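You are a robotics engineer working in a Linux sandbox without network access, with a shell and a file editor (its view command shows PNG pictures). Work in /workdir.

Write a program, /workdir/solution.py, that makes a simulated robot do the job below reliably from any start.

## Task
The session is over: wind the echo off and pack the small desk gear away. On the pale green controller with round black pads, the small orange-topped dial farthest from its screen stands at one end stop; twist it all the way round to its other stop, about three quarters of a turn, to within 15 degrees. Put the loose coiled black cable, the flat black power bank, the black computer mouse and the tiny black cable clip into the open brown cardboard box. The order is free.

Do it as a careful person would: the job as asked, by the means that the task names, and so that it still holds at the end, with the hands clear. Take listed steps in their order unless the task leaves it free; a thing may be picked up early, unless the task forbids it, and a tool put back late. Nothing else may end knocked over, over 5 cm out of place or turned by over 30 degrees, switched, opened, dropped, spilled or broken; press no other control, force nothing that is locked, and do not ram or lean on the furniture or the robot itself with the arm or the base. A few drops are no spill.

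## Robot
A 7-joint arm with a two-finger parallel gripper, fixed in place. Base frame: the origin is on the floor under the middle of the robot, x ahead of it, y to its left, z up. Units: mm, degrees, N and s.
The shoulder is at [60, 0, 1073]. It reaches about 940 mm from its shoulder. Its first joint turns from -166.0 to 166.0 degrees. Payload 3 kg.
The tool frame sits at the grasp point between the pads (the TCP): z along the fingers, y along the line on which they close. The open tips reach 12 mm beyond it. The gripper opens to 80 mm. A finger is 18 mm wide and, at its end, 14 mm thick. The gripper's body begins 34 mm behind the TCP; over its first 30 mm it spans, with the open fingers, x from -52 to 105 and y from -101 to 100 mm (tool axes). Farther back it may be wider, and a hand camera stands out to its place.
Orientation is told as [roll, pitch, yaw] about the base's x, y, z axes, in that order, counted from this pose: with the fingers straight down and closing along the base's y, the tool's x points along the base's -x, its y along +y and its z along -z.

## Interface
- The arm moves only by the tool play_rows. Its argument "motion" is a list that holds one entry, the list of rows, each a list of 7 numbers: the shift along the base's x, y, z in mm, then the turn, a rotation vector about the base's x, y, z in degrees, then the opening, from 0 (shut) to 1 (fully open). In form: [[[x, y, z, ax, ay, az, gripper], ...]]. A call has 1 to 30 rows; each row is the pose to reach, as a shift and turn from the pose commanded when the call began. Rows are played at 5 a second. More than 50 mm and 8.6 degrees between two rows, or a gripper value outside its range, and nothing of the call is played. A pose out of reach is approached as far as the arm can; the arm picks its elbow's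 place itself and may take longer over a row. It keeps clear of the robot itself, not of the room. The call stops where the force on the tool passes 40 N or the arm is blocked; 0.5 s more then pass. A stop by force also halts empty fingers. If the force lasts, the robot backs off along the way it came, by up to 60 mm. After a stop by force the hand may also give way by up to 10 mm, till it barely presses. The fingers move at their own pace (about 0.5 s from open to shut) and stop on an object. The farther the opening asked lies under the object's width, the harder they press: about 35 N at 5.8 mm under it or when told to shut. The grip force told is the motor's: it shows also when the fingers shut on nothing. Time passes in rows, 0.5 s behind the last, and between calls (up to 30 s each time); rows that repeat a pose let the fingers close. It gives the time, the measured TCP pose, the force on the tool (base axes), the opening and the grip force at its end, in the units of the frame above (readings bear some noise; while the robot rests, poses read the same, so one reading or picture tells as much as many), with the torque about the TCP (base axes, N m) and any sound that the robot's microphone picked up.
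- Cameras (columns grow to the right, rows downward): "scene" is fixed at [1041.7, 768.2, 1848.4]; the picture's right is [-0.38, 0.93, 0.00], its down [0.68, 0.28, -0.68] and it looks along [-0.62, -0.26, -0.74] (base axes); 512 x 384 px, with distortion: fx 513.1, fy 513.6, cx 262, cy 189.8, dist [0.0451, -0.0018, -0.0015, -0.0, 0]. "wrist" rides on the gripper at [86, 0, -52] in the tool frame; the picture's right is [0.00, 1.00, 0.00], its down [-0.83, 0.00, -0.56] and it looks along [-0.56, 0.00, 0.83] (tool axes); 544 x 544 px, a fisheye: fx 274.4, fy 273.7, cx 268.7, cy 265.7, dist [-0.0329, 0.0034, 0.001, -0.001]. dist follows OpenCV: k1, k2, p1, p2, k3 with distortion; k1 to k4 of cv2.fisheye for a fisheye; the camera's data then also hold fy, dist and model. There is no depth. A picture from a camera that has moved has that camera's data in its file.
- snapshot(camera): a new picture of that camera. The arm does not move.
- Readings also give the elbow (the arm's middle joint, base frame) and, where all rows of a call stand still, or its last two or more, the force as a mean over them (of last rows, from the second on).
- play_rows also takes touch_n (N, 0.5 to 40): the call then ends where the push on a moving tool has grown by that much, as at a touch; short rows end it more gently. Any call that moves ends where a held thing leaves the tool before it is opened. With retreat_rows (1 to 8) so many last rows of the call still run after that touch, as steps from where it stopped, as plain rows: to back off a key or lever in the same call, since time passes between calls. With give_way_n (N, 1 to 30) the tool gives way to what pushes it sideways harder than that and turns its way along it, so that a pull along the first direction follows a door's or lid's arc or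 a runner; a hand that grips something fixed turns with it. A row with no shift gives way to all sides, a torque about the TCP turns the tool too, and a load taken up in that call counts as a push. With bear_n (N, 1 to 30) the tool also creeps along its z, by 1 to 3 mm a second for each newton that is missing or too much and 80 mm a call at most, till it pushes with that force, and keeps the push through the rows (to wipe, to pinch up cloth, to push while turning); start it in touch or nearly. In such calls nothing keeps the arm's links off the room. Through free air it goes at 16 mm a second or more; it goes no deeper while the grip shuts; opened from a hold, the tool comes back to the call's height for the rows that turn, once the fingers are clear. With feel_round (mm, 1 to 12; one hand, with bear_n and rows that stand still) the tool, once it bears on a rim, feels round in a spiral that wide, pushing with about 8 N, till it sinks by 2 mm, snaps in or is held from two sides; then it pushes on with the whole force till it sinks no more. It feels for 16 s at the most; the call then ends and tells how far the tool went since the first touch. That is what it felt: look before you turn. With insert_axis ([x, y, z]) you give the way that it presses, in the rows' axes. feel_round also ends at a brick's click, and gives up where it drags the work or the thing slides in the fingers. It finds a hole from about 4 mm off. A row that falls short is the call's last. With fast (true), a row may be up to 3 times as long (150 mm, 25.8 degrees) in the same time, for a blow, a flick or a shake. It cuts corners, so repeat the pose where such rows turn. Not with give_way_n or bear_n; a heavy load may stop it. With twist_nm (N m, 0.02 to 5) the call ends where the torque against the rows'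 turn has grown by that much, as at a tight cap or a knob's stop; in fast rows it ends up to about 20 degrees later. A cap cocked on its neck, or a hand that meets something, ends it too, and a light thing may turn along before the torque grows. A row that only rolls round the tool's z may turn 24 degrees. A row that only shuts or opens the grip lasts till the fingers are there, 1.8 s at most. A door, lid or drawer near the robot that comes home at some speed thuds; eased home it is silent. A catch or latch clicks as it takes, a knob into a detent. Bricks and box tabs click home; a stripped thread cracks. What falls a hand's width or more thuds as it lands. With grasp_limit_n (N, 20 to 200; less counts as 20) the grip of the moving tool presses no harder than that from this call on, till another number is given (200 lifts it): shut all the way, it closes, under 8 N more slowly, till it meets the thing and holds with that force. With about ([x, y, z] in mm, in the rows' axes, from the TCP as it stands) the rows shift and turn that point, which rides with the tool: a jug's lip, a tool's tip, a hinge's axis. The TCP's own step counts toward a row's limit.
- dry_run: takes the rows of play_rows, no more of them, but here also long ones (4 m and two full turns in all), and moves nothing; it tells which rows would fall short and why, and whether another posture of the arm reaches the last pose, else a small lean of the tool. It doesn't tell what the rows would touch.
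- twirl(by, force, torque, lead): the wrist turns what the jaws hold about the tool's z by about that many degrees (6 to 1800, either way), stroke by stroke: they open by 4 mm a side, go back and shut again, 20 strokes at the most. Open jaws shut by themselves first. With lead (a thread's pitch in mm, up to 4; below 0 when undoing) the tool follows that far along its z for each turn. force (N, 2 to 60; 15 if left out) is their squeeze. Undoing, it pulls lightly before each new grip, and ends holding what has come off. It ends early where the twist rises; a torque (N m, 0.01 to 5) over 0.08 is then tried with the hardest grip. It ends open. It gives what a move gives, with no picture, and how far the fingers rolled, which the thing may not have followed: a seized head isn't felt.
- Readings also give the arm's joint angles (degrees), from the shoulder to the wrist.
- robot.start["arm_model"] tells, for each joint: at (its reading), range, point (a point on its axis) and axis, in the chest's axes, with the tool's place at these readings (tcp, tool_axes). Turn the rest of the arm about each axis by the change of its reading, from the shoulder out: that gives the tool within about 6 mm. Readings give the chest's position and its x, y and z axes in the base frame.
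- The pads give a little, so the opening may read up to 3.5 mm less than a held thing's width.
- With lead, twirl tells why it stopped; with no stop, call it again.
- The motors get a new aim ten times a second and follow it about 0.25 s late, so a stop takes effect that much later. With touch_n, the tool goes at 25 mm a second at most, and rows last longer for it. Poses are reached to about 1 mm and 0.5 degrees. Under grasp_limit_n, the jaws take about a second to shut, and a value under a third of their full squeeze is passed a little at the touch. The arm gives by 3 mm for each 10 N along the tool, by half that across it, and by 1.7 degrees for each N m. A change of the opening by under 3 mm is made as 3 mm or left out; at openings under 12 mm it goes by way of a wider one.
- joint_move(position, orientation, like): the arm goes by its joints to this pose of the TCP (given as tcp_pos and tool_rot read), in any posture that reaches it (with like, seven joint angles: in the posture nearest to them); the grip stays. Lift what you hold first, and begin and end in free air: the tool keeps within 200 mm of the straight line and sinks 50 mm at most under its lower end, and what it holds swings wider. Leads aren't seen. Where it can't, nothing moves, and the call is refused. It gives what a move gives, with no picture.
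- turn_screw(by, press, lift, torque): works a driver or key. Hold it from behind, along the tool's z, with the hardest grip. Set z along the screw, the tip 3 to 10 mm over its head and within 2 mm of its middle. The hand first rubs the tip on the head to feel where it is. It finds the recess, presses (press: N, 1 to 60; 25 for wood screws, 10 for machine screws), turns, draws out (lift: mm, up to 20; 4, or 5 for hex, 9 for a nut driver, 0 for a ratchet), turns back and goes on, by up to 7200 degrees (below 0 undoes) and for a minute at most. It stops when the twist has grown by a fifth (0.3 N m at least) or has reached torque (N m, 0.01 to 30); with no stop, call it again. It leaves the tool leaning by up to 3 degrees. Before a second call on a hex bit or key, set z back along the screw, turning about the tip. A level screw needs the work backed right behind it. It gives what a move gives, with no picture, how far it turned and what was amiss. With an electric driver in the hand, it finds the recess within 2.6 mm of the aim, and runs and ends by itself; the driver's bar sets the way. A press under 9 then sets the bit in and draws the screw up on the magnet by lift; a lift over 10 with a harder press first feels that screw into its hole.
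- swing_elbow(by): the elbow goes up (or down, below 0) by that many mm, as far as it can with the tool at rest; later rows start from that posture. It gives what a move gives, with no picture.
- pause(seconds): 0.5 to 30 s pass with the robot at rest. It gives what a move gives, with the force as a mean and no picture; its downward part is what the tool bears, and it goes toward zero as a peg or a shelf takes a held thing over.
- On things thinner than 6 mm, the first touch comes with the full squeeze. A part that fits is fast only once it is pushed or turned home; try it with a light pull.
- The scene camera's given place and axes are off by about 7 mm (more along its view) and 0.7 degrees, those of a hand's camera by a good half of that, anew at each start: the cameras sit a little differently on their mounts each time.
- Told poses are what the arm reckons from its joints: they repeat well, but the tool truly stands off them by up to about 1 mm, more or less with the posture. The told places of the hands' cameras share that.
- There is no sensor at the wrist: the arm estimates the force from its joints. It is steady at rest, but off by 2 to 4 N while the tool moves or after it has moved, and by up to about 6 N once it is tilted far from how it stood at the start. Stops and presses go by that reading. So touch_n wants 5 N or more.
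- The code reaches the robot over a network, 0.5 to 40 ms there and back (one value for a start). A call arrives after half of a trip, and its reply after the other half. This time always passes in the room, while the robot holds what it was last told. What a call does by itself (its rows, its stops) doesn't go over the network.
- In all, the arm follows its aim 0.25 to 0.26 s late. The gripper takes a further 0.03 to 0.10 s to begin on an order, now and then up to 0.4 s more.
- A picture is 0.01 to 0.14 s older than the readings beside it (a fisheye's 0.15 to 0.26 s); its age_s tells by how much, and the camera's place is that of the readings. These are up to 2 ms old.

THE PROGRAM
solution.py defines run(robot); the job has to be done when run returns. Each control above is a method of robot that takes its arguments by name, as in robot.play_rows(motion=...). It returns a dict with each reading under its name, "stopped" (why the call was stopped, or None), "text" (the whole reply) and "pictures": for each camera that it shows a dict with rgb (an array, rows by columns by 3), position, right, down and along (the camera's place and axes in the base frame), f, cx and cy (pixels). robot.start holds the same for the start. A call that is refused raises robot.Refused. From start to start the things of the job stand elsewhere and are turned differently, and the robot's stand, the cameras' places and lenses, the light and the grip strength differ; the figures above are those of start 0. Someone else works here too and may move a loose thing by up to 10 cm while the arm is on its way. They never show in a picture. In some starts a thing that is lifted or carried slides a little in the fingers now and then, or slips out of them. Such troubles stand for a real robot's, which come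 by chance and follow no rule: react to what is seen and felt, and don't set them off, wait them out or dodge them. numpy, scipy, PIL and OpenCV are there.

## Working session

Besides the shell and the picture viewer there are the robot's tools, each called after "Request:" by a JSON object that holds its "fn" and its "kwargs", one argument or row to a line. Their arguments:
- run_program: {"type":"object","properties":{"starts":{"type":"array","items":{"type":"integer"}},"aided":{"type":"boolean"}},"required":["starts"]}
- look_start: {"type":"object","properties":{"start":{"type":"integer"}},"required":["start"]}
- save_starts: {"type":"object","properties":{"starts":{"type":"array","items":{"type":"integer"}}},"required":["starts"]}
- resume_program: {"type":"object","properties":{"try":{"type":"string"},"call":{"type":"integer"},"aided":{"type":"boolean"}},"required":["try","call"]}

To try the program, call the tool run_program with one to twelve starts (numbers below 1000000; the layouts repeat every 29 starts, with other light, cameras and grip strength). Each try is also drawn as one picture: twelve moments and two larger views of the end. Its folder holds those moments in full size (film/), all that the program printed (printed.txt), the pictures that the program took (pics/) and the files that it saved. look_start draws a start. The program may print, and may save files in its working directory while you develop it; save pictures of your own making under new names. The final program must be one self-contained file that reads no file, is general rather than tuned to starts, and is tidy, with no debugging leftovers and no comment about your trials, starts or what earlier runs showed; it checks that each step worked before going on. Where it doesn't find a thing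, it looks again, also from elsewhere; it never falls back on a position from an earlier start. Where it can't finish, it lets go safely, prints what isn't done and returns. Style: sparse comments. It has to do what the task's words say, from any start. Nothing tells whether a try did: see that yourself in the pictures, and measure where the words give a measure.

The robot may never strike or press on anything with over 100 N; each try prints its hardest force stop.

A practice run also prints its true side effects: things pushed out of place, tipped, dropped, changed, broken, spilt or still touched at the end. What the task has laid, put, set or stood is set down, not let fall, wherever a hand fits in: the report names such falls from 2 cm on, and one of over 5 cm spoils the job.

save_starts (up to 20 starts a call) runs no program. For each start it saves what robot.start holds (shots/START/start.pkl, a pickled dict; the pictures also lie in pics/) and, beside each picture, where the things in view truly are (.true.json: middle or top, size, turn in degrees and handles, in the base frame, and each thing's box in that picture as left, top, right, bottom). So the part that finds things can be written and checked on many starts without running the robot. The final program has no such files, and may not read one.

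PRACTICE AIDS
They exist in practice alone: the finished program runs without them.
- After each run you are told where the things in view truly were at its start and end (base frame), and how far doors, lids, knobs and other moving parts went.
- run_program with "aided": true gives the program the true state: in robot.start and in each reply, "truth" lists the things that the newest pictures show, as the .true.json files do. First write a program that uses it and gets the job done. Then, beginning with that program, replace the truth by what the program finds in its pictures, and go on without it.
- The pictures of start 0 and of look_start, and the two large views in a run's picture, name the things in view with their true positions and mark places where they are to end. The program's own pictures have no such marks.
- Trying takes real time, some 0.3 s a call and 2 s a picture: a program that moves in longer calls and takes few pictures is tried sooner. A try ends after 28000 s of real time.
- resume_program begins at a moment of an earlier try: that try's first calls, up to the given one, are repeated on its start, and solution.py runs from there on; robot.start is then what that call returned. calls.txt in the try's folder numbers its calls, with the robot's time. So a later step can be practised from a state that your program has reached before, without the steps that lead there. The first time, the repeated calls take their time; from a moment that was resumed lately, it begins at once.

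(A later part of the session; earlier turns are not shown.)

```bash
cd /workdir; cat src/c_ctl.py src/c_dial.py src/d_shapes.py src/e_fit.py
```

```text
# ---------------------------------------------------------------- the controller

def find_controller(view, centre=(350.0, 150.0), half=800.0):
    """The controller's pose, from its dark round pads and its pale blue screen; or None."""
    grid = Grid(centre, half, 2.5)
    light, warm, valid = view.sample(at_height(grid.xy, PAD_Z), 'light', 'warm', 'valid')
    inner = np.pad(disc(6.5), 3).astype(np.float32)
    ring = (disc(10) - np.pad(disc(8.7), 1)).astype(np.float32)
    pad = cv2.filter2D(light, -1, ring / ring.sum() - inner / inner.sum())
    pad *= cv2.erode(valid, disc(10))
    spots = grid.xy[peaks(pad, 8, 0.15, 400)]
    pad = np.clip(pad, -0.3, 0.5)
    gaps = spots[None] - spots[:, None]
    best, best_score = None, 0.0
    screen = SCREEN + np.array([(x, y) for x in range(-55, 56, 10) for y in (-4, 3, 9)])
    for i, j in zip(*np.nonzero(abs(np.linalg.norm(gaps, axis=-1) - 100) < 7)):
        R = turn('z', bearing(gaps[i, j]))[:2, :2]
        origins = spots[i] - PADS @ R.T
        scores = grid.read(pad, origins[:, None] + PADS @ R.T).sum(1)
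        for origin, score in zip(origins[scores > 2.0], scores[scores > 2.0]):
            lit, dark = origin + screen @ R.T, origin + PADS @ R.T
            blue = np.median(grid.read(warm, dark)) - np.median(grid.read(warm, lit))
            glows = grid.read(light, lit) - np.median(grid.read(light, dark)) > 0.7
            score += 5 * glows.mean()
            if glows.mean() > 0.6 and blue > -0.05 and score > best_score:
                best, best_score = (origin, R), score
    if best is None:
        return None
    model = PADS @ best[1].T + best[0]
    apart = np.linalg.norm(model[:, None] - spots, axis=-1)
    near = apart.min(1) < 12
    if near.sum() < 8:
        return None
    a, b = PADS[near], spots[apart.argmin(1)[near]]
    cross = (a - a.mean(0)).T @ (b - b.mean(0))
    yaw = np.degrees(np.arctan2(cross[0, 1] - cross[1, 0], np.trace(cross)))
    return Pose.flat(b.mean(0) - turn('z', yaw)[:2, :2] @ a.mean(0), yaw, 0.0)


def calibrate(views, guess):
    """The hand camera's mount and the controller's pose, from several views of the pads."""
    marks = at_height(PADS, PAD_Z)
    sightings = []
    for view in views:
        pose = find_controller(view, guess.p, 260.0)
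        if pose is None or np.linalg.norm(pose.p - guess.p) > 25:
            pose = guess
        found = [(k, find_circle(view, p, PAD_RADIUS, 4.5, 'light', 1)) for k, p in enumerate(pose(marks))]
        found = [(k, view.pixels(p)) for k, p in found if p is not None]
        if len(found) >= 5:
            sightings.append((view, marks[[k for k, _ in found]], np.array([uv for _, uv in found])))
    if len(sightings) < 3:
        return None

    def misses(x):
        pose = Pose.flat(x[6:8], x[8], x[9])
        out = [x[:3] / 6.0, x[3:6] / 0.6, x[9:10] / 0.4]
        for (view, points, uv), slack in zip(sightings, x[10:].reshape(-1, 6)):
            view.remount(x[:6] + slack)
            off = (view.pixels(pose(points)) - uv).ravel() / 0.3
            out += [off / (1 + (off / 2) ** 2) ** 0.25, slack[:3] / 0.3, slack[3:] / 0.05]
        return np.concatenate(out)

    start = np.r_[np.zeros(6), guess.p[:2], guess.yaw, 0.0, np.zeros(6 * len(sightings))]
    fit = least_squares(misses, start, method='lm')
    for view in views:
        view.remount(fit.x[:6])
    if np.median(abs(fit.fun)) > 2.5:
        return None
    dev_print('cal', np.round(fit.x[:10], 2).tolist(), [len(s[1]) for s in sightings], np.round(np.median(abs(fit.fun)), 2), np.round(fit.x[10:].reshape(-1, 6)[:, :3].std(0), 2))  # DEV
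    return fit.x[:6], Pose.flat(fit.x[6:8], fit.x[8], 0.0)


def seek_controller(arm, pictures):
    for view in (View(pictures['wrist'], None, arm.tool), View(pictures['scene'])):
        pose = find_controller(view)
        if pose is not None:
            return pose
    for spot in sweep(bearing(arm.tool.p - SHOULDER)):
        pose = find_controller(arm.look_from(spot)) or find_controller(arm.look('scene'))
        if pose is not None:
            return pose
    raise Trouble('the controller was not found')


def sweep(azimuth):
    """High places to look from, on an arc round the robot, the nearest first."""
    bearings = sorted(np.arange(-60, 121, 30), key=lambda a: abs(a - azimuth))
    return [hand_pose(at_height(SHOULDER[:2] + 520 * unit(a), DESK + 340), a) for a in bearings]


def calibrate_camera(arm, guess):
    """Looks at the controller from several sides; sets the camera's mount and gives the controller's pose."""
    for _ in range(3):
        azimuth = bearing(guess.p - SHOULDER)
        guess = find_controller(arm.look_from(camera_over(guess.p[:2] - 70 * unit(azimuth), azimuth, DESK + 240))) or guess
        middle, views = guess([-10.0, -5.0, PAD_Z]), []
        for yaw, pitch, distance in ((-80, 0, 140), (-10, 22, 190), (55, 0, 130), (120, 0, 190), (185, 15, 140)):
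            pose = hand_pose(middle, azimuth + yaw, pitch)
            views.append(arm.look_from(pose.moved(-pose.R @ [20.0, 0.0, distance])))
        result = calibrate(views, guess)
        if result is not None:
            arm.mount = result[0]
            return result[1]
        arm.travel(arm.aim.lifted_to(DESK + 300))
        guess = seek_controller(arm, {name: arm.robot.snapshot(camera=name)['pictures'][name] for name in ('wrist', 'scene')})
    raise Trouble('the hand camera could not be calibrated on the controller')


def read_dial(view, controller):
    """The middle of the dial farthest from the screen, and its pointer's bearing on the controller; or None."""
    farthest = DIALS[np.argmax(np.linalg.norm(DIALS - SCREEN, axis=1))]
    centre = find_circle(view, controller(at_height(farthest, DIAL_Z)), DIAL_RADIUS, 3.5, 'cool', 1)
    if centre is None:
        return None
    angles = np.arange(0, 360, 2.0)
    spokes = at_height(unit(angles + controller.yaw), 0.0)
    white = view.sample(centre + np.arange(3.4, 5.1, 0.4)[:, None, None] * spokes, 'cool').mean(0)
    white = ndimage.gaussian_filter1d(white, 3, mode='wrap') - ndimage.median_filter(white, 45, mode='wrap')
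    dev_print('dial', np.round(centre, 1), angles[np.argmax(white)], round(float(white.max()), 2), np.round(controller(at_height(farthest, DIAL_Z)), 1))  # DEV
    return (centre, angles[np.argmax(white)]) if white.max() > 0.08 else None


def inspect_dial(arm, controller, yaw):
    """Reads the dial from close above, from another side if need be; gives the controller's pose too."""
    for aside in (0, -30, 30, -60):
        spot = controller(at_height(DIALS[-1], 0.0))[:2] - 15 * unit(yaw + aside)
        view = arm.look_from(camera_over(spot, yaw + aside, DESK + 115))
        reading = read_dial(view, controller)
        if reading is not None:
            return controller, *reading
        high = arm.look_from(camera_over(controller.p[:2] - 60 * unit(yaw), yaw, DESK + 240))
        controller = find_controller(high) or controller
    raise Trouble('the dial could not be read')


def wind_dial(arm, controller):
    """Turns the dial in strokes that keep the fingers away from its neighbour."""
    travel, stroke, overrun = 270.0, 93.0, 8.0
    spot = controller(at_height(DIALS[-1], 0.0))
    square = min((controller.yaw, controller.yaw + 180), key=lambda yaw: abs(twist(spot, yaw)))
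    facing = controller.yaw + 90
    controller, centre, pointer = inspect_dial(arm, controller, facing)
    # The scale is open toward the player: the pointer's side tells which stop it stands at.
    sense = 1 if np.cos(np.radians(pointer)) > 0 else -1
    first, left = pointer, travel
    for _ in range(4):
        count = int(np.ceil((left + overrun) / stroke))
        arc = (left + overrun) / count
        grip = at_height(centre, DIAL_Z - 10 + TIP)
        begin, end = (hand_pose(grip, square + sense * side * arc / 2) for side in (-1, 1))
        arm.opening = 25.0
        if arm.travel(begin.lifted_to(grip[2] + 22), rest=1) and arm.move(begin, 5.0, rest=1, touch_n=7):
            for k in range(count):
                arm.set_fingers(0, force=20)
                turned = 10 < arm.width < 22 and arm.move(end, turn_step=6.0, rest=1, twist_nm=0.5)
                arm.set_fingers(25)
                if not turned or (k < count - 1 and not arm.move(begin, rest=1)):
                    break
        arm.move(arm.aim.lifted_to(TRAVEL_Z - 20), 20.0)
        arm.opening = 80.0
        controller, centre, pointer = inspect_dial(arm, controller, facing)
        left = travel - ((sense * (pointer - first) + 45) % 360 - 45)
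        if left < 7:
            return
    if left > 12:
        raise Trouble(f'the dial is {left:.0f} degrees short of its stop')


# ---------------------------------------------------------------- the things

def block(xs, ys, zs, bevel=0.0):
    corners = np.array([(x, y, z) for x in xs for y in ys for z in zs], float)
    if not bevel:
        return corners
    inward = np.sign(corners.mean(0) - corners) * bevel
    return np.vstack([corners + inward * share for share in np.vstack([1 - np.eye(3), (1 - 0.707 * (1 - np.eye(3)))])])


def mouse_body():
    sections = [(-53, 1.3, 5.1), (-51, 9.5, 11.1), (-48, 16.3, 16.5), (-44, 20.6, 23.7), (-36, 26.1, 33.9), (-28, 29.4, 39.1),
                (-20, 30.5, 42.7), (-12, 31.2, 43.7), (-4, 30.8, 42.8), (4, 29.9, 41.2), (20, 28, 35.4), (36, 26.5, 27.2),
                (44, 24.3, 22.3), (49, 21.2, 18.8), (52, 13.3, 14.5), (53, 3.1, 9.8)]
    a = np.radians([0, 3, 10, 20, 32, 45, 60, 75, 90])
    arch = [(side * x, z) for x, z in zip(abs(np.cos(a)) ** 1.095, np.sin(a) ** 0.52) for side in (-1, 1)]
    return np.array([(w * x, y, h * z) for y, w, h in sections for x, z in arch])


def cable_parts():
    section = [(25.3, 3.5), (25.3, 9), (28.5, 12.6), (32.3, 12.6), (35.7, 9), (35.7, 3.5), (32.3, 0), (28.5, 0)]
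    rings = [np.array([(*(RING + r * unit(a)), z) for r, z in section]) for a in np.arange(0, 361, 22.5)]
    return [np.vstack(pair) for pair in zip(rings, rings[1:])] + [
        block((-26, -14), (-38, -24.5), (0, 14), 2.0),
        block((12, 32), (10.3, 13.7), (1.5, 5)), block((12, 32), (-13.7, -10.3), (1.5, 5)),
        block((31.5, 55.5), (5.8, 18), (0, 7.5)), block((31.5, 55.5), (-16.3, -7.8), (0, 6))]


def around(angle):
    return at_height(unit(angle), 0.0)


class Shape:
    """Convex parts in a thing's own frame, whose origin is under its middle.

    rests are the turns in which it can lie; grips are (point, closing axis, width, cost);
    tips are heights of the fingertips over its foot, with their costs.
    """

    def __init__(self, name, parts, middle, rests=((0, 0, 0),), grips=(), tips=(), extra=(), period=360, layer='tone'):
        self.name, self.parts, self.middle = name, parts, np.array(middle, float)
        self.rests, self.grips, self.tips, self.period, self.layer = rests, grips, tips, period, layer
        self.solid = parts + list(extra)
        points = np.vstack(self.solid)
        self.hull = points[ConvexHull(points).vertices]
        self.radius = np.linalg.norm(self.hull - self.middle, axis=1).max()

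    def resting(self, xy, yaw, rest=(0, 0, 0), z=DESK):
        R = turn('z', yaw) @ spin(rest)
        return Pose([*(np.asarray(xy)[:2] - (R @ self.middle)[:2]), z - (self.hull @ R[2]).min()], R)

    def levelled(self, pose):
        """The pose, turned about the thing's middle into the nearest of its rests."""
        ups = [sign * spin(rest)[2] for rest in self.rests for sign in ((1, -1) if self.period == 180 else (1,))]
        up = max(ups, key=lambda up: pose.R[2] @ up)
        return self.turned(pose, Rotation.align_vectors([UP], [pose.R @ up])[0].as_matrix())

    def turned(self, pose, R):
        return Pose(pose(self.middle) - R @ pose.R @ self.middle, R @ pose.R)


RING, RING_RADIUS = np.array([-20.0, 0.0]), 30.5
BOX_INNER = np.array([96.0, 61.0])
FLOOR, RIM = DESK + 4.0, DESK + 62.0
BOX_WALLS = [block((96 * side, 100 * side), (-65, 65), (0, 62)) for side in (-1, 1)] + \
            [block((-100, 100), (61 * side, 65 * side), (0, 62)) for side in (-1, 1)] + [block((-100, 100), (-65, 65), (0, 4))]
BOX_MOUTH = block((-96, 96), (-61, 61), (62, 62))
OVER_RIM = 10.0
CONTROLLER = [block((-152, 152), (-152, 152), (DESK, PAD_Z + 1)), block((15, 135), (78, 102), (DESK, DIAL_Z))]

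BOX = Shape('box', [block((-99.8, 99.8), (-65, 65), (0, 61.5))], (0, 0, 31), period=180, layer='cool')
MOUSE = Shape('mouse', [mouse_body()], (0, -6, 17), rests=((0, 0, 0), (0, 180, 0), (0, 118, 0), (0, -118, 0)),
              grips=[((0, y, 17), around(0), 62, abs(y + 6) / 2) for y in (-6, -12, 0, 6)] + [((0, -10, 20), UP, 50, 0)],
              tips=((8, 0), (11, 2), (13.5, 12)))
BANK = Shape('power bank', [block((-24.8, 24.8), (-65, 65), (0, 26), 4.0)], (0, 0, 13), ((0, 0, 0), (0, 90, 0)),
             grips=[((0, y, 13), axis, width, abs(y)) for y in (0, -6, 6, -14, 14, -25, 25)
                    for axis, width in ((around(0), 50), (UP, 26))],
             tips=((8, 0), (12, 1), (15, 5), (18, 14)), extra=[block((-25, 25), (-65, 65), (0, 26))], period=180)
CLIP = Shape('cable clip', [block((-11, 11), (-8, 8), (0, 11.8), 3.5), block((3.4, 8.8), (-6.6, 6.6), (6, 22.5), 1.0)], (1, 0, 8),
             rests=((0, 0, 0), (90, 0, 0), (-90, 0, 0), (0, 90, 0), (0, -135, 0)),
             grips=[((1, 0, 8), around(a), 16 if a == 90 else 24, min(abs(a - 90), 12 + abs(wrap(a, 180))) / 4)
                    for a in range(0, 180, 10)] + [((3, 0, 11), UP, 23, 5)],
             tips=((5, 0), (8, 4), (11, 14), (14, 25)))
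CABLE = Shape('cable', cable_parts(), (-11, 0, 6), rests=((0, 0, 0), (180, 0, 0)),
              grips=[((*(RING + RING_RADIUS * unit(a)), 6), around(a), 10, abs(abs(a) - 60) / 25)
                     for a in (*range(55, 181, 15), *range(-175, -124, 15), -55)] + [((45, 0.8, 4), around(90), 34, 25)],
              tips=((3, 0), (5, 4)), extra=[block((55, 66), (6, 18), (1, 6)), block((55, 63), (-16, -8), (1, 5))])
GEAR = (MOUSE, CABLE, BANK, CLIP)


# ---------------------------------------------------------------- fitting shapes to pictures

def outline(view, parts, z, spacing):
    """Points of the parts that lie on their outline as seen, with its outward normals on the level z."""
    rims, hulls = [], []
    for part in parts:
        flat = view.cast(part, z)[:, :2]
        order = cv2.convexHull(flat.astype(np.float32), returnPoints=False)[:, 0]
        order = np.r_[order, order[0]]
        edges = np.diff(flat[order], axis=0)
        lengths = np.linalg.norm(edges, axis=1) + 1e-9
        normals = np.c_[edges[:, 1], -edges[:, 0]] / lengths[:, None]
        run = np.r_[0, np.cumsum(lengths)]
        at = np.arange(spacing / 2, run[-1], spacing)
        k = np.searchsorted(run, at) - 1
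        share = ((at - run[k]) / lengths[k])[:, None]
        rims.append((part[order[k]] * (1 - share) + part[order[k + 1]] * share, normals[k]))
        hulls.append((normals, (normals * flat[order[:-1]]).sum(1)))
    points, normals = (np.vstack(column) for column in zip(*rims))
    beyond = view.cast(points, z)[:, :2] + 1.2 * normals
    bare = np.all([(beyond @ n.T - c).max(1) > 0 for n, c in hulls], axis=0)
    return points[bare], at_height(normals[bare], 0.0)


def covered(view, points, bodies, margin):
    """Which of the points are seen on or within margin of one of the bodies."""
    hidden = np.zeros(len(points), bool)
    for body in bodies:
        z = min(body[:, 2].min(), points[:, 2].min())
        planes = ConvexHull(view.cast(body, z)[:, :2]).equations
        hidden |= (view.cast(points, z)[:, :2] @ planes[:, :2].T + planes[:, 2]).max(1) < margin
    return hidden


class Fit:
    """A pose with the share of its outline that the pictures bear out, and how much of it they show."""

    def __init__(self, pose, score, seen):
        self.pose, self.score, self.seen = pose, score, seen
        self.rating = score * min(1.0, seen / 0.6)


def best_fit(fits):
    return max(fits, key=lambda fit: fit.rating, default=Fit(None, 0.0, 0.0))


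ON_DESK = (30, 30, 0.01, 0.01, 0.01, 30)
TUMBLED = (30, 30, 8, 10, 10, 30)


def fit_shape(views, shape, pose, freedom=ON_DESK, frame=np.eye(3), reaches=(9, 6, 4, 3, 2.5, 2.5), hide=None):
    """Moves the pose onto the edges in the views; freedom is its spread along and about the frame's axes."""
    first, x = pose, np.zeros(7)
    pivot = first(shape.middle)
    spread = np.r_[freedom, 0.4]
    spacing = np.clip(shape.radius / 18, 1.5, 4.0)

    def posed(x):
        R = spin(frame @ x[3:6])
        return Pose(pivot + frame @ x[:3] + R @ (first.p - pivot), R @ first.R)

    for reach in reaches:
        rows, gaps, weights, shown = [], [], [], 0.0
        for view in views:
            points, normals = outline(view, [pose(part) for part in shape.parts], pose(shape.middle)[2], spacing)
            z = pose(shape.middle)[2]
            flat = view.cast(points, z)
            pixel = np.linalg.norm(pose(shape.middle) - view.eye) / view.focal[0]
            gap, height, seen = find_edges(view, flat, normals, reach * max(pixel, 0.6), shape.layer)
            if hide is not None:
                seen &= ~hide(view, points)
            own = pose.inverse()(points)
            slopes = [((view.cast(posed(x + 0.1 * d)(own), z) - flat) * normals).sum(1) / 0.1 for d in np.eye(7)[:6]]
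            rows.append((np.c_[np.array(slopes).T, np.full(len(gap), pixel)] / pixel)[seen])
            gaps.append((gap / pixel - x[6])[seen])
            weights.append(np.clip((height[seen] - 0.1) / 0.25, 0, 1))
            shown += seen.mean()
        if shown < 0.15:
            return Fit(pose, 0.0, 0.0)
        rows, gaps, weights = np.vstack(rows), np.concatenate(gaps), np.concatenate(weights)
        miss = gaps
        for _ in range(4):
            w = weights / (1 + (miss / (0.4 * reach)) ** 2) ** 2
            step = np.linalg.solve(rows.T @ (rows * w[:, None]) + np.diag(spread ** -2.0),
                                   rows.T @ (w * gaps) - x / spread ** 2)
            miss = gaps - rows @ step
        x = x + step
        pose = posed(x)
    return Fit(pose, float((weights * np.exp(-0.5 * (miss / 1.3) ** 2)).mean()), shown)


def desk_look(view):
    """The desk's tone and warmth in this view: those of its plain, pale parts."""
    usable = view.valid > 0
    plain = abs(view.light - cv2.blur(view.light, (9, 9))) < 0.03
    pale = usable & plain & (view.light > np.percentile(view.light[usable], 65))
    pale &= view.warm < np.percentile(view.warm[pale], 20) + 0.3
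    return np.median(view.tone[pale]), np.median(view.warm[pale])


def likeness(view, shape, points):
    """How much the picture at these points has the shape's colour, 0 to 1, and where it shows them."""
    tone, warm, valid = view.sample(points, 'tone', 'warm', 'valid')
    desk_tone, desk_warm = desk_look(view)
    if shape is BOX:
        return np.clip((warm - desk_warm - 0.2) / 0.25, 0, 1), valid > 0.99
    return np.clip((desk_tone - tone - 0.45) / 0.5, 0, 1), valid > 0.99


def propose(view, shape, centre, half, rest, z, most, hide):
    """Poses on the level z within half of centre whose outlines enclose the shape's colour."""
    step, tile = (1.5 if shape is CLIP else 4.0 if shape is BOX else 2.5), 45.0
    band = 2 if shape is CABLE else 3
    reach = int((1.5 * shape.radius + 12) / step)
    grid = Grid(centre, np.asarray(half) + (reach + 2) * step + 2 * tile, step)
    level = z + shape.middle[2]
    colour, valid = likeness(view, shape, at_height(grid.xy, level))
    valid &= ~hide(view, at_height(grid.xy, level).reshape(-1, 3)).reshape(grid.shape)
    colour = np.where(valid, colour, 0.5).astype(np.float32)
    n, found = int(tile / step), []
    counts = np.ceil(np.broadcast_to(half, 2) / tile / 2 - 0.5).astype(int)
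    for dx, dy in np.ndindex(*(2 * counts + 1)):
        col, row = np.rint(grid.index(np.asarray(centre)[:2] + 2 * tile * (np.array([dx, dy]) - counts))).astype(int)
        patch = colour[row - n - reach:row + n + reach + 1, col - n - reach:col + n + reach + 1]
        if patch.max() < 0.8 or patch.min() > 0.2:
            continue
        local = Grid(grid.xy[row, col], reach * step + 0.01, step)
        yaws = np.arange(0, shape.period, 30 if shape is CLIP else 10)
        scores = []
        for yaw in yaws:
            pose = shape.resting(grid.xy[row, col], yaw, rest, z)
            inside = local.fill(*[view.cast(pose(part), level) for part in shape.parts]).astype(np.uint8)
            around = cv2.dilate(inside, disc(band)) - inside
            rim = inside - cv2.erode(inside, disc(band))
            kernel = 0.5 * inside / inside.sum() + 0.5 * rim / rim.sum() - around / around.sum()
            scores.append(cv2.matchTemplate(patch, kernel.astype(np.float32), cv2.TM_CCORR))
        top, which = np.max(scores, 0), np.argmax(scores, 0)
        for r, c in zip(*peaks(top, 4, 0.3, 2)):
            found.append((top[r, c], grid.xy[row - n + r, col - n + c], yaws[which[r, c]]))
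    found.sort(key=lambda f: -f[0])
    poses, taken = [], []
    for _, xy, yaw in found:
        if len(taken) < most and all(np.linalg.norm(xy - other) > 0.4 * shape.radius for other in taken):
            taken.append(xy)
            poses += [shape.resting(xy, yaw + half_turn, rest, z) for half_turn in range(0, shape.period, 180)]
    return poses
```

```bash
cd /workdir; cat src/f_desk.py src/g_plan.py
```

```text
# ---------------------------------------------------------------- the desk

CLEAR, LIKELY, FAINT = 0.7, 0.42, 0.3


def patches(mask):
    return cv2.connectedComponents(mask.astype(np.uint8), connectivity=4)[1]


def large(grid, mask, width, area=15000):
    """The mask without its small patches and its parts under this width."""
    labels = patches(cv2.morphologyEx(mask.astype(np.uint8), cv2.MORPH_OPEN, disc(width / 2 / grid.step)))
    return (labels > 0) & (np.bincount(labels.ravel())[labels] * grid.step ** 2 > area)


def bare_desk(view, grid):
    tone, warm, rough, valid = view.sample(at_height(grid.xy, DESK), 'tone', 'warm', 'rough', 'valid')
    desk_tone, desk_warm = desk_look(view)
    return large(grid, (tone > desk_tone - 0.9) & (abs(warm - desk_warm) < 0.27) & (rough < 0.055) & (valid > 0.99), 8.0)


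def filled(views, shape, pose):
    """Whether the thing's place has its colour in one of the views."""
    points = pose(np.vstack([(part + part.mean(0)) / 2 for part in shape.parts]))
    return any(valid.any() and colour[valid].mean() > 0.6 for colour, valid in (likeness(view, shape, points) for view in views))


def shifted(shape, a, b):
    """How far the thing's outermost points lie apart in two poses."""
    return np.linalg.norm(a(shape.hull)[:, None] - b(shape.hull), axis=-1).min(1).max()


class Desk:
    """Where the box and the gear are, and how high the rest of the desk is built up."""

    def __init__(self, arm, controller):
        self.arm, self.controller = arm, controller
        self.poses, self.lost_at, self.unseen = {}, {}, set()

    def inside(self, shape, pose=None):
        pose = pose or self.poses.get(shape)
        if pose is None or shape is BOX or BOX not in self.poses:
            return False
        middle = pose(shape.middle)
        return middle[2] < RIM and (abs(self.poses[BOX].inverse()(middle)[:2]) < BOX_INNER).all()

    def stowed(self, shape):
        return self.inside(shape) and self.poses[shape](shape.hull)[:, 2].max() < RIM + OVER_RIM

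    def hider(self, shape):
        """A test for the points at which a view cannot show the shape's outline."""
        bodies = [pose(other.hull) for other, pose in self.poses.items() if other not in (shape, BOX)]
        box = None if shape is BOX else self.poses.get(BOX)

        def hidden(view, points):
            out = covered(view, points, bodies, 2.5)
            if box is not None:
                within = (abs(box.inverse()(points)[:, :2]) < BOX_INNER + 2).all(1)
                walled = np.where(within, ~covered(view, points, [box(BOX_MOUTH)], -2.0), covered(view, points, [box(BOX.hull)], 2.5))
                out |= walled & (points[:, 2] < RIM)
            return out
        return hidden

    def search(self, views, shape, centre, half, rests=((0, 0, 0),)):
        """The best fit of the thing lying on the desk within half of centre."""
        hide = self.hider(shape)
        poses = [pose for view, rest in product(views, rests)
                 for pose in propose(view, shape, centre, half, rest, DESK, 4, lambda v, p: hide(v, p) | ~self.grid.read(self.top, p))]
        poses = [pose for pose in poses if not self.inside(shape, pose) and self.grid.read(self.top, pose.p)]
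        fits = [fit_shape(views, shape, pose, hide=hide) for pose in poses]
        fit = best_fit(fit for fit in fits if filled(views, shape, fit.pose))
        dev_err('search', shape, fit)  # DEV
        return fit

    def search_fallen(self, views, shape, centre, half):
        """The best fit of the thing at any height and slant, as it may lie after a fall."""
        hide = self.hider(shape)
        poses = [pose for view, rest, z in product(views, shape.rests, (FLOOR, FLOOR + 30))
                 for pose in propose(view, shape, centre, half, rest, z, 2, hide)]
        fits = sorted((fit_shape(views, shape, pose, TUMBLED, reaches=(14, 9, 5, 3), hide=hide) for pose in poses), key=lambda fit: -fit.rating)
        slants = [spin(20 * around(angle)) for angle in range(0, 360, 90)] + [np.eye(3)]
        poses = [shape.turned(fit.pose, R) for fit in fits[:4] for R in slants]
        fits = [fit_shape(views, shape, pose, TUMBLED, reaches=(14, 9, 6, 4, 3, 2.5, 2.5), hide=hide) for pose in poses]
        fit = best_fit(fit for fit in fits if DESK - 6 < fit.pose(shape.hull)[:, 2].min() < RIM + 6 and filled(views, shape, fit.pose))
        dev_err('fallen', shape, fit)  # DEV
        return fit

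    def follow(self, view, shape):
        """The thing's fit at its known place, or on the desk within a hand's width of it if that is clearly better."""
        pose = self.poses[shape]
        fit = fit_shape([view], shape, pose, hide=self.hider(shape))
        dev_err('follow', shape, fit)  # DEV
        if fit.rating < CLEAR and not self.inside(shape):
            other = self.search([view], shape, pose(shape.middle), 130.0, shape.rests)
            if other.rating > fit.rating + 0.1:
                return other
        return fit

    def update(self, view, target):
        """Follows the target and what lies round it; False where the target is gone."""
        centre = self.poses[target].p
        for shape in [s for s in (BOX,) + GEAR if s in self.poses and (s is target or not self.inside(s))]:
            pose = self.poses[shape]
            shown = view.sample(pose(shape.hull), 'valid').mean()
            if shape is target or (shown > 0.6 and np.linalg.norm(pose.p - centre) < 130 + shape.radius):
                fit = self.follow(view, shape)
                moved = shifted(shape, pose, fit.pose) > 9
                if fit.rating > (LIKELY if moved else FAINT) and (shape is target or moved):
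                    self.set_pose(shape, fit.pose)
                elif shape is target:
                    return False
        return True

    def set_pose(self, shape, pose):
        if shape is BOX and BOX in self.poses:
            old = self.poses[BOX]
            pose = Pose.flat(pose.p, old.yaw + wrap(pose.yaw - old.yaw, 180))
            for other in list(filter(self.inside, GEAR)):
                self.poses[other] = pose @ old.inverse() @ self.poses[other]
        self.poses[shape] = pose

    def outline_top(self, views, centre, near):
        """Marks the bare desk that comes within near of centre, and the whole top that it spans."""
        self.grid = grid = Grid(centre, 600.0, 2.0)
        labels = patches(np.any([bare_desk(view, grid) for view in views], 0))
        self.bare = np.isin(labels, labels[np.linalg.norm(grid.xy - centre[:2], axis=-1) < near]) & (labels > 0)
        self.top = grid.fill(np.vstack([grid.xy[self.bare], centre[:2]])) & ~grid.fill(self.controller(CONTROLLER[0]))

    def chart(self, views):
        """Takes large dark things on the desk as tall, narrow ones as cords, and the rest as low."""
        grid = self.grid
        under = np.all([grid.grow(grid.fill(*[view.cast(pose(shape.hull), DESK) for shape, pose in self.poses.items()]), 12.0)
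                        | (view.sample(at_height(grid.xy, DESK), 'valid') < 0.99) for view in views], 0)
        colours = [likeness(view, MOUSE, at_height(grid.xy, DESK)) for view in views]
        dark = np.all([(colour > 0.5) | ~valid for colour, valid in colours], 0)
        spots = grid.xy[self.top]
        behind = grid.fill(np.vstack([spots, SHOULDER[:2] + 4 * (spots - SHOULDER[:2])]))
        other = behind & ~self.bare & ~(under & self.top) & ~grid.grow(grid.fill(self.controller(CONTROLLER[0])), 10.0)
        tall = other & grid.grow(large(grid, other & (dark | ~self.top), 24.0), 16.0)
        self.heights = (DESK + np.select([tall, large(grid, other, 20.0, 0), other], [76.0, 15.0, 3.4])).astype(np.float32)
        grid.build(self.heights, [self.controller(part) for part in CONTROLLER])

    def relief(self, without=None):
        heights = self.heights.copy()
        for shape, pose in self.poses.items():
            if shape is not without:
                self.grid.build(heights, [pose(part) for part in (BOX_WALLS if shape is BOX else shape.solid)])
        return heights

    def find_box(self):
        """Looks along the desk, beside the controller first, till the box is seen; gives that view."""
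        if BOX in self.poses:
            bearings = bearing(self.poses[BOX].p - SHOULDER) + np.array([0, 15, -15])
        else:
            bearings = bearing(self.controller.p - SHOULDER) + np.array([40, 60, 20, -40, 85, -65])
        for azimuth in bearings:
            view = self.arm.look_from(camera_over(SHOULDER[:2] + 480 * unit(azimuth), azimuth, DESK + 280))
            centre = SHOULDER[:2] + 580 * unit(azimuth)
            self.outline_top([view], centre, 250.0)
            fit = self.search([view], BOX, centre, 220.0)
            if fit.rating > LIKELY:
                self.set_pose(BOX, fit.pose)
                return view
        raise Trouble('the box was not found')

    def survey(self, missing, rounds=3):
        """Looks for these things all over the desk, from more places while one is not found."""
        missing, views = list(missing), [self.find_box()]
        box = self.poses[BOX].p
        azimuth = bearing(box - SHOULDER)
        centre = box[:2] + 120 * unit(azimuth)
        for radius, aside, enough in ((690, 15, CLEAR), (620, 32, 0.65), (740, 4, 0.6))[:rounds]:
            views += [self.arm.look_from(camera_over(SHOULDER[:2] + radius * unit(azimuth + aside * side),
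                                                     azimuth - 75 * side, DESK + 250)) for side in (-1, 1)]
            self.outline_top(views, box, 200.0)
            for shape in tuple(missing):
                fit = self.search(views, shape, centre, 360.0)
                if fit.rating < CLEAR:
                    fit = best_fit([fit, self.search(views, shape, centre, 360.0, shape.rests[1:])])
                # The cable's thin leads never show as well as a solid outline.
                if fit.rating > enough - 0.15 * (shape is CABLE):
                    self.poses[shape] = fit.pose
                    missing.remove(shape)
            if not missing:
                break
        self.chart(views)

    def lose(self, shape, place):
        del self.poses[shape]
        self.lost_at[shape] = place


# ---------------------------------------------------------------- planning

# The mouse's turns in the box that lay one of its sides along an end wall, each with that end.
END_YAWS = ((7, -1), (173, -1), (-7, 1), (-173, 1))
MOST_FALL = {False: 24.0, True: 42.0}


class Grasp:
    def __init__(self, hand, width, opening, cost):
        self.hand, self.width, self.opening, self.cost = hand, width, opening, cost


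def apart(a, b):
    """How far two poses differ, a degree counting as a millimetre."""
    return np.linalg.norm(a.p - b.p) + np.degrees(Rotation.from_matrix(a.R @ b.R.T).magnitude())


def collides(grid, heights, hand, opening):
    points = np.vstack([hand(finger_points(opening)), hand(BODY_POINTS), wrist_points(hand)])
    return (points[:, 2] < grid.read(heights, points) + 1.5).any()


def strain(hand):
    """The cost of a hand pose for the arm; infinite where it cannot be had."""
    reach, turned = stretch(hand.p, hand.R[:, 2]), abs(twist(hand.p, hand.yaw))
    if reach > 710 or turned > 150 or hand.tilt > 52:
        return np.inf
    return max(reach - 698, 0) / 2 + max(turned - 90, 0) / 30


def plan_grasp(desk, shape, failed=(), near=None):
    """The most square, deep and roomy grasp that the arm can reach, or None."""
    grid, flat = desk.grid, shape.levelled(desk.poses[shape])
    slant, foot = desk.poses[shape] @ flat.inverse(), flat(shape.hull)[:, 2].min()
    tight, roomy = grid.grow(desk.relief(), 2.5), grid.grow(desk.relief(without=shape), 9.0)
    pitches = [sign * angle for angle in (6, 12, 20, 28, 35, 42, 50) for sign in (-1, 1)] + [0]
    options = [(cost + tip_cost + abs(pitch) * (0.25 if shape is CLIP else 1.0) + abs(roll) * (0.5 + width / 80) + 9 - spare,
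                flat(point), bearing(flat.R @ axis) + flip, pitch, roll, tip, width, min(80, width + 2 * spare))
               for point, axis, width, cost in shape.grips if abs(flat.R[2] @ axis) < 0.6
               for flip, (tip, tip_cost), pitch, roll, spare in product((-90, 90), shape.tips, pitches, (0, -5, 5, -10, 10, -16, 16), (9, 5))]
    best = None
    for cost, point, yaw, pitch, roll, tip, width, opening in sorted(options, key=lambda option: option[0]):
        if best and cost >= best.cost:
            break
        hand = hand_pose(point, yaw, pitch, roll)
        hand = slant @ hand.moved(-6.0 * hand.R[:, 2]).lifted_to(foot + tip - TIP * hand.R[2, 2])
        cost += strain(hand)
        if cost == np.inf or collides(grid, tight, hand, opening):
            continue
        cost += 12 * collides(grid, roomy, hand, opening) + 40 * sum(apart(hand, other) < 12 for other in failed)
        cost += min(apart(hand, near), 30) / 6 if near else 0
        if best is None or cost < best.cost:
            best = Grasp(hand, width, opening, cost)
    return best


def open_shifts(desk, shape, pose, sliding=False):
    """Level shifts that bring the thing onto bare desk, the near and roomy ones first."""
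    grid, points = desk.grid, underside([pose(part) for part in shape.solid], 8.0)
    free = desk.top & (desk.relief(without=shape) < DESK + 1)
    room = cv2.distanceTransform(free.astype(np.uint8), cv2.DIST_L2, 5) * grid.step
    shifts = at_height(Grid((0, 0), 70.0 if sliding else 300.0, 10.0).xy.reshape(-1, 2), 0.0)
    gaps = [grid.read(room, points + share * shifts[:, None]).min(1) for share in (1.0, 0.7, 0.4)]
    usable = (gaps[0] > 8) & ((np.min(gaps, 0) > 1) | (not sliding))
    far = np.linalg.norm((pose.p + shifts - SHOULDER)[:, :2], axis=1) - 700
    merit = np.minimum(gaps[0], 50) - 0.1 * np.linalg.norm(shifts, axis=1) - 0.2 * np.maximum(far, 0)
    return shifts[usable][np.argsort(-merit[usable])[:40]]


def plan_drag(desk, shape):
    """The hand poses, on the thing's top, that draw it into the open; or None."""
    hull, heights = desk.poses[shape](shape.hull), desk.grid.grow(desk.relief(without=shape), 3.0)
    crown = hull[hull[:, 2] > hull[:, 2].max() - 1].mean(0)
    for shift, pitch, yaw in product(open_shifts(desk, shape, desk.poses[shape], True)[:5], (0, 15, -15, 30, -30), range(0, 360, 30)):
        hand = hand_pose(crown, yaw, pitch)
        hands = [hand.moved(share * shift - TIP * hand.R[:, 2]) for share in (0, 0.5, 1)]
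        if all(strain(hand) < 1 and not collides(desk.grid, heights, hand, 4.0) for hand in hands):
            return hands[0], hands[-1]
    return None


def plan_aside(desk, shape, held):
    """A hand pose that lays the held thing on bare desk, or None."""
    heights = desk.grid.grow(desk.relief(without=shape), 8.0)
    for stance, yaw in product(stances(shape, held)[::-1], range(0, 360, 45)):
        hand = Pose.flat(desk.arm.tool.p, desk.arm.aim.yaw + yaw, 0.0) @ stance
        hand = hand.moved((DESK - (hand @ held)(shape.hull)[:, 2].min()) * UP)
        for shift in open_shifts(desk, shape, hand @ held):
            if strain(hand.moved(shift)) < 1 and not collides(desk.grid, heights, hand.moved(shift), desk.arm.width + 8):
                return hand.moved(shift)
    return None


def underside(parts, spacing=3.0):
    """Points of the parts' lower surface."""
    points = np.vstack(parts)
    grid = Grid((points.min(0) + points.max(0))[:2] / 2, np.ptp(points, axis=0)[:2] / 2 + 2, 0.5)
    depths = np.full(grid.shape, -np.inf)
    grid.build(depths, [part * [1, 1, -1] for part in parts])
    mask = np.isfinite(depths)
    rim = np.vstack([c[::int(2 * spacing), 0] for c in cv2.findContours(mask.astype(np.uint8), cv2.RETR_LIST, cv2.CHAIN_APPROX_NONE)[0]])
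    keep = np.zeros(grid.shape, bool)
    keep[::12, ::12] = True
    keep[rim[:, 1], rim[:, 0]] = True
    return at_height(grid.xy[keep & mask], -depths[keep & mask])


def stances(shape, held):
    """The upright hand and, where the thing then hangs askew, the hand that makes it level; its middle is the origin."""
    upright = hand_pose((0, 0, 0), 0)
    level = shape.levelled(upright @ held) @ held.inverse()
    hands = [upright, level] if shape is not CLIP and 3.5 < level.tilt < 50 else [upright]
    return [hand.moved(-(hand @ held)(shape.middle)) for hand in hands]


class Spot:
    """The hand's poses as the thing enters the box and as it is set down, and how far it then is above its rest."""

    def __init__(self, entry, hand, fall, risk):
        self.entry, self.hand, self.fall, self.risk = entry, hand, fall, risk


def plan_spot(desk, shape, held, anyhow):
    """The low place in the box at which small errors matter least, or None."""
    box = Pose.flat(desk.poses[BOX].p, desk.poses[BOX].yaw, 0.0)
    grid, area = Grid((0, 0), BOX_INNER + 160, 1.0), Grid((0, 0), BOX_INNER, 1.0)
    supports, heights = np.full(grid.shape, FLOOR), np.where((abs(grid.xy) < BOX_INNER).all(-1), FLOOR, RIM)
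    for other in filter(desk.inside, GEAR):
        if other is not shape:
            grid.build(heights if other is MOUSE else supports, [(box.inverse() @ desk.poses[other])(part) for part in other.solid])
    supports, heights = np.rint([supports, np.maximum(heights, supports)]).astype(np.int16)

    def lowest(layer, points, yaw):
        """For each place of the thing's middle, its level when these points come down on the layer."""
        level = np.zeros(area.shape, np.int16)
        cells = np.c_[grid.index(area.origin + (points @ turn('z', yaw).T)[:, :2]), points[:, 2]]
        for col, row, z in np.rint(cells[points[:, 2] < RIM - FLOOR]).astype(int).tolist():
            np.maximum(level, layer[row:row + area.shape[0], col:col + area.shape[1]] - z, out=level)
        return level.astype(np.float32)

    # The power bank is too long to go straight down: it enters over the mouse's flank and slides off it.
    slide = 7 if shape is BANK else 0
    best, top = None, shape.levelled(stances(shape, held)[0] @ held)(shape.hull)[:, 2].max()
    for stance in stances(shape, held):
        thing = stance @ held
        under = underside([thing(part) for part in shape.solid])
        outer = under[np.hypot(under[:, 0], under[:, 1]) > 0.3 * shape.radius]
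        quarters = [outer[(bearing(outer) - thing.yaw) % 360 // 90 == k] for k in range(4)]
        hand_points = stance(np.vstack([finger_points(desk.arm.width + 8), BODY_POINTS]))
        turns = [(yaw - thing.yaw, end) for yaw, end in END_YAWS] if shape is MOUSE and not anyhow else [(yaw, 0) for yaw in range(0, 360, 3)]
        for yaw, end in turns:
            if abs(twist(box.p, box.yaw + yaw)) > 140:
                continue
            # The thing comes to rest once each of its halves is borne.
            borne = np.array([lowest(supports, points, yaw) for points in quarters])
            rest = np.maximum(borne, borne[[1, 2, 3, 0]]).min(0)
            touch, clear = lowest(heights, under, yaw), lowest(heights, hand_points, yaw) + 1.5
            level, sunk = np.maximum(touch, clear), touch + under[:, 2].min() < RIM - 8
            fall = np.where(cv2.erode(sunk.astype(np.uint8), disc(1)), level - rest, 99)
            least = cv2.erode(fall, disc(slide))
            cost = np.where(sunk, 0.4 * np.minimum(least, 50) + np.clip(least - 16, 0, 34), 150)
            over = borne.max(0) + top - RIM
            cost += 0.3 * np.clip(np.maximum(clear, rest) - FLOOR, 0, 60) + 2 * np.clip(over, 0, 20)
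            risk = cv2.GaussianBlur(cost, (0, 0), 2.5) + 0.2 * cv2.GaussianBlur(cost, (0, 0), 6.0)
            risk += abs(wrap(box.yaw + yaw - desk.arm.aim.yaw)) / 100 - 0.15 * end * area.xy[..., 0]
            risk[~sunk | (least > MOST_FALL[anyhow]) | (over > OVER_RIM + 20 * anyhow)] = np.inf
            entry = np.unravel_index(np.argmin(risk), area.shape)
            if risk[entry] < (best.risk if best else np.inf):
                away = np.linalg.norm(area.xy - area.xy[entry], axis=-1)
                final = np.unravel_index(np.argmin(np.where(away <= slide, fall + 0.5 * away, np.inf)), area.shape)
                low = max(rest[final], clear[final])
                hands = [box @ Pose.flat(area.xy[cell], yaw, z) @ stance
                         for cell, z in ((entry, max(level[entry], level[final]) + 3), (final, low))]
                best = Spot(*hands, low - rest[final], risk[entry])
                best.dev = (float(fall[entry]), float(fall[final]), float(away[final]), float(cv2.distanceTransform(sunk.astype(np.uint8), cv2.DIST_L2, 5)[entry]))  # DEV
    return best
```

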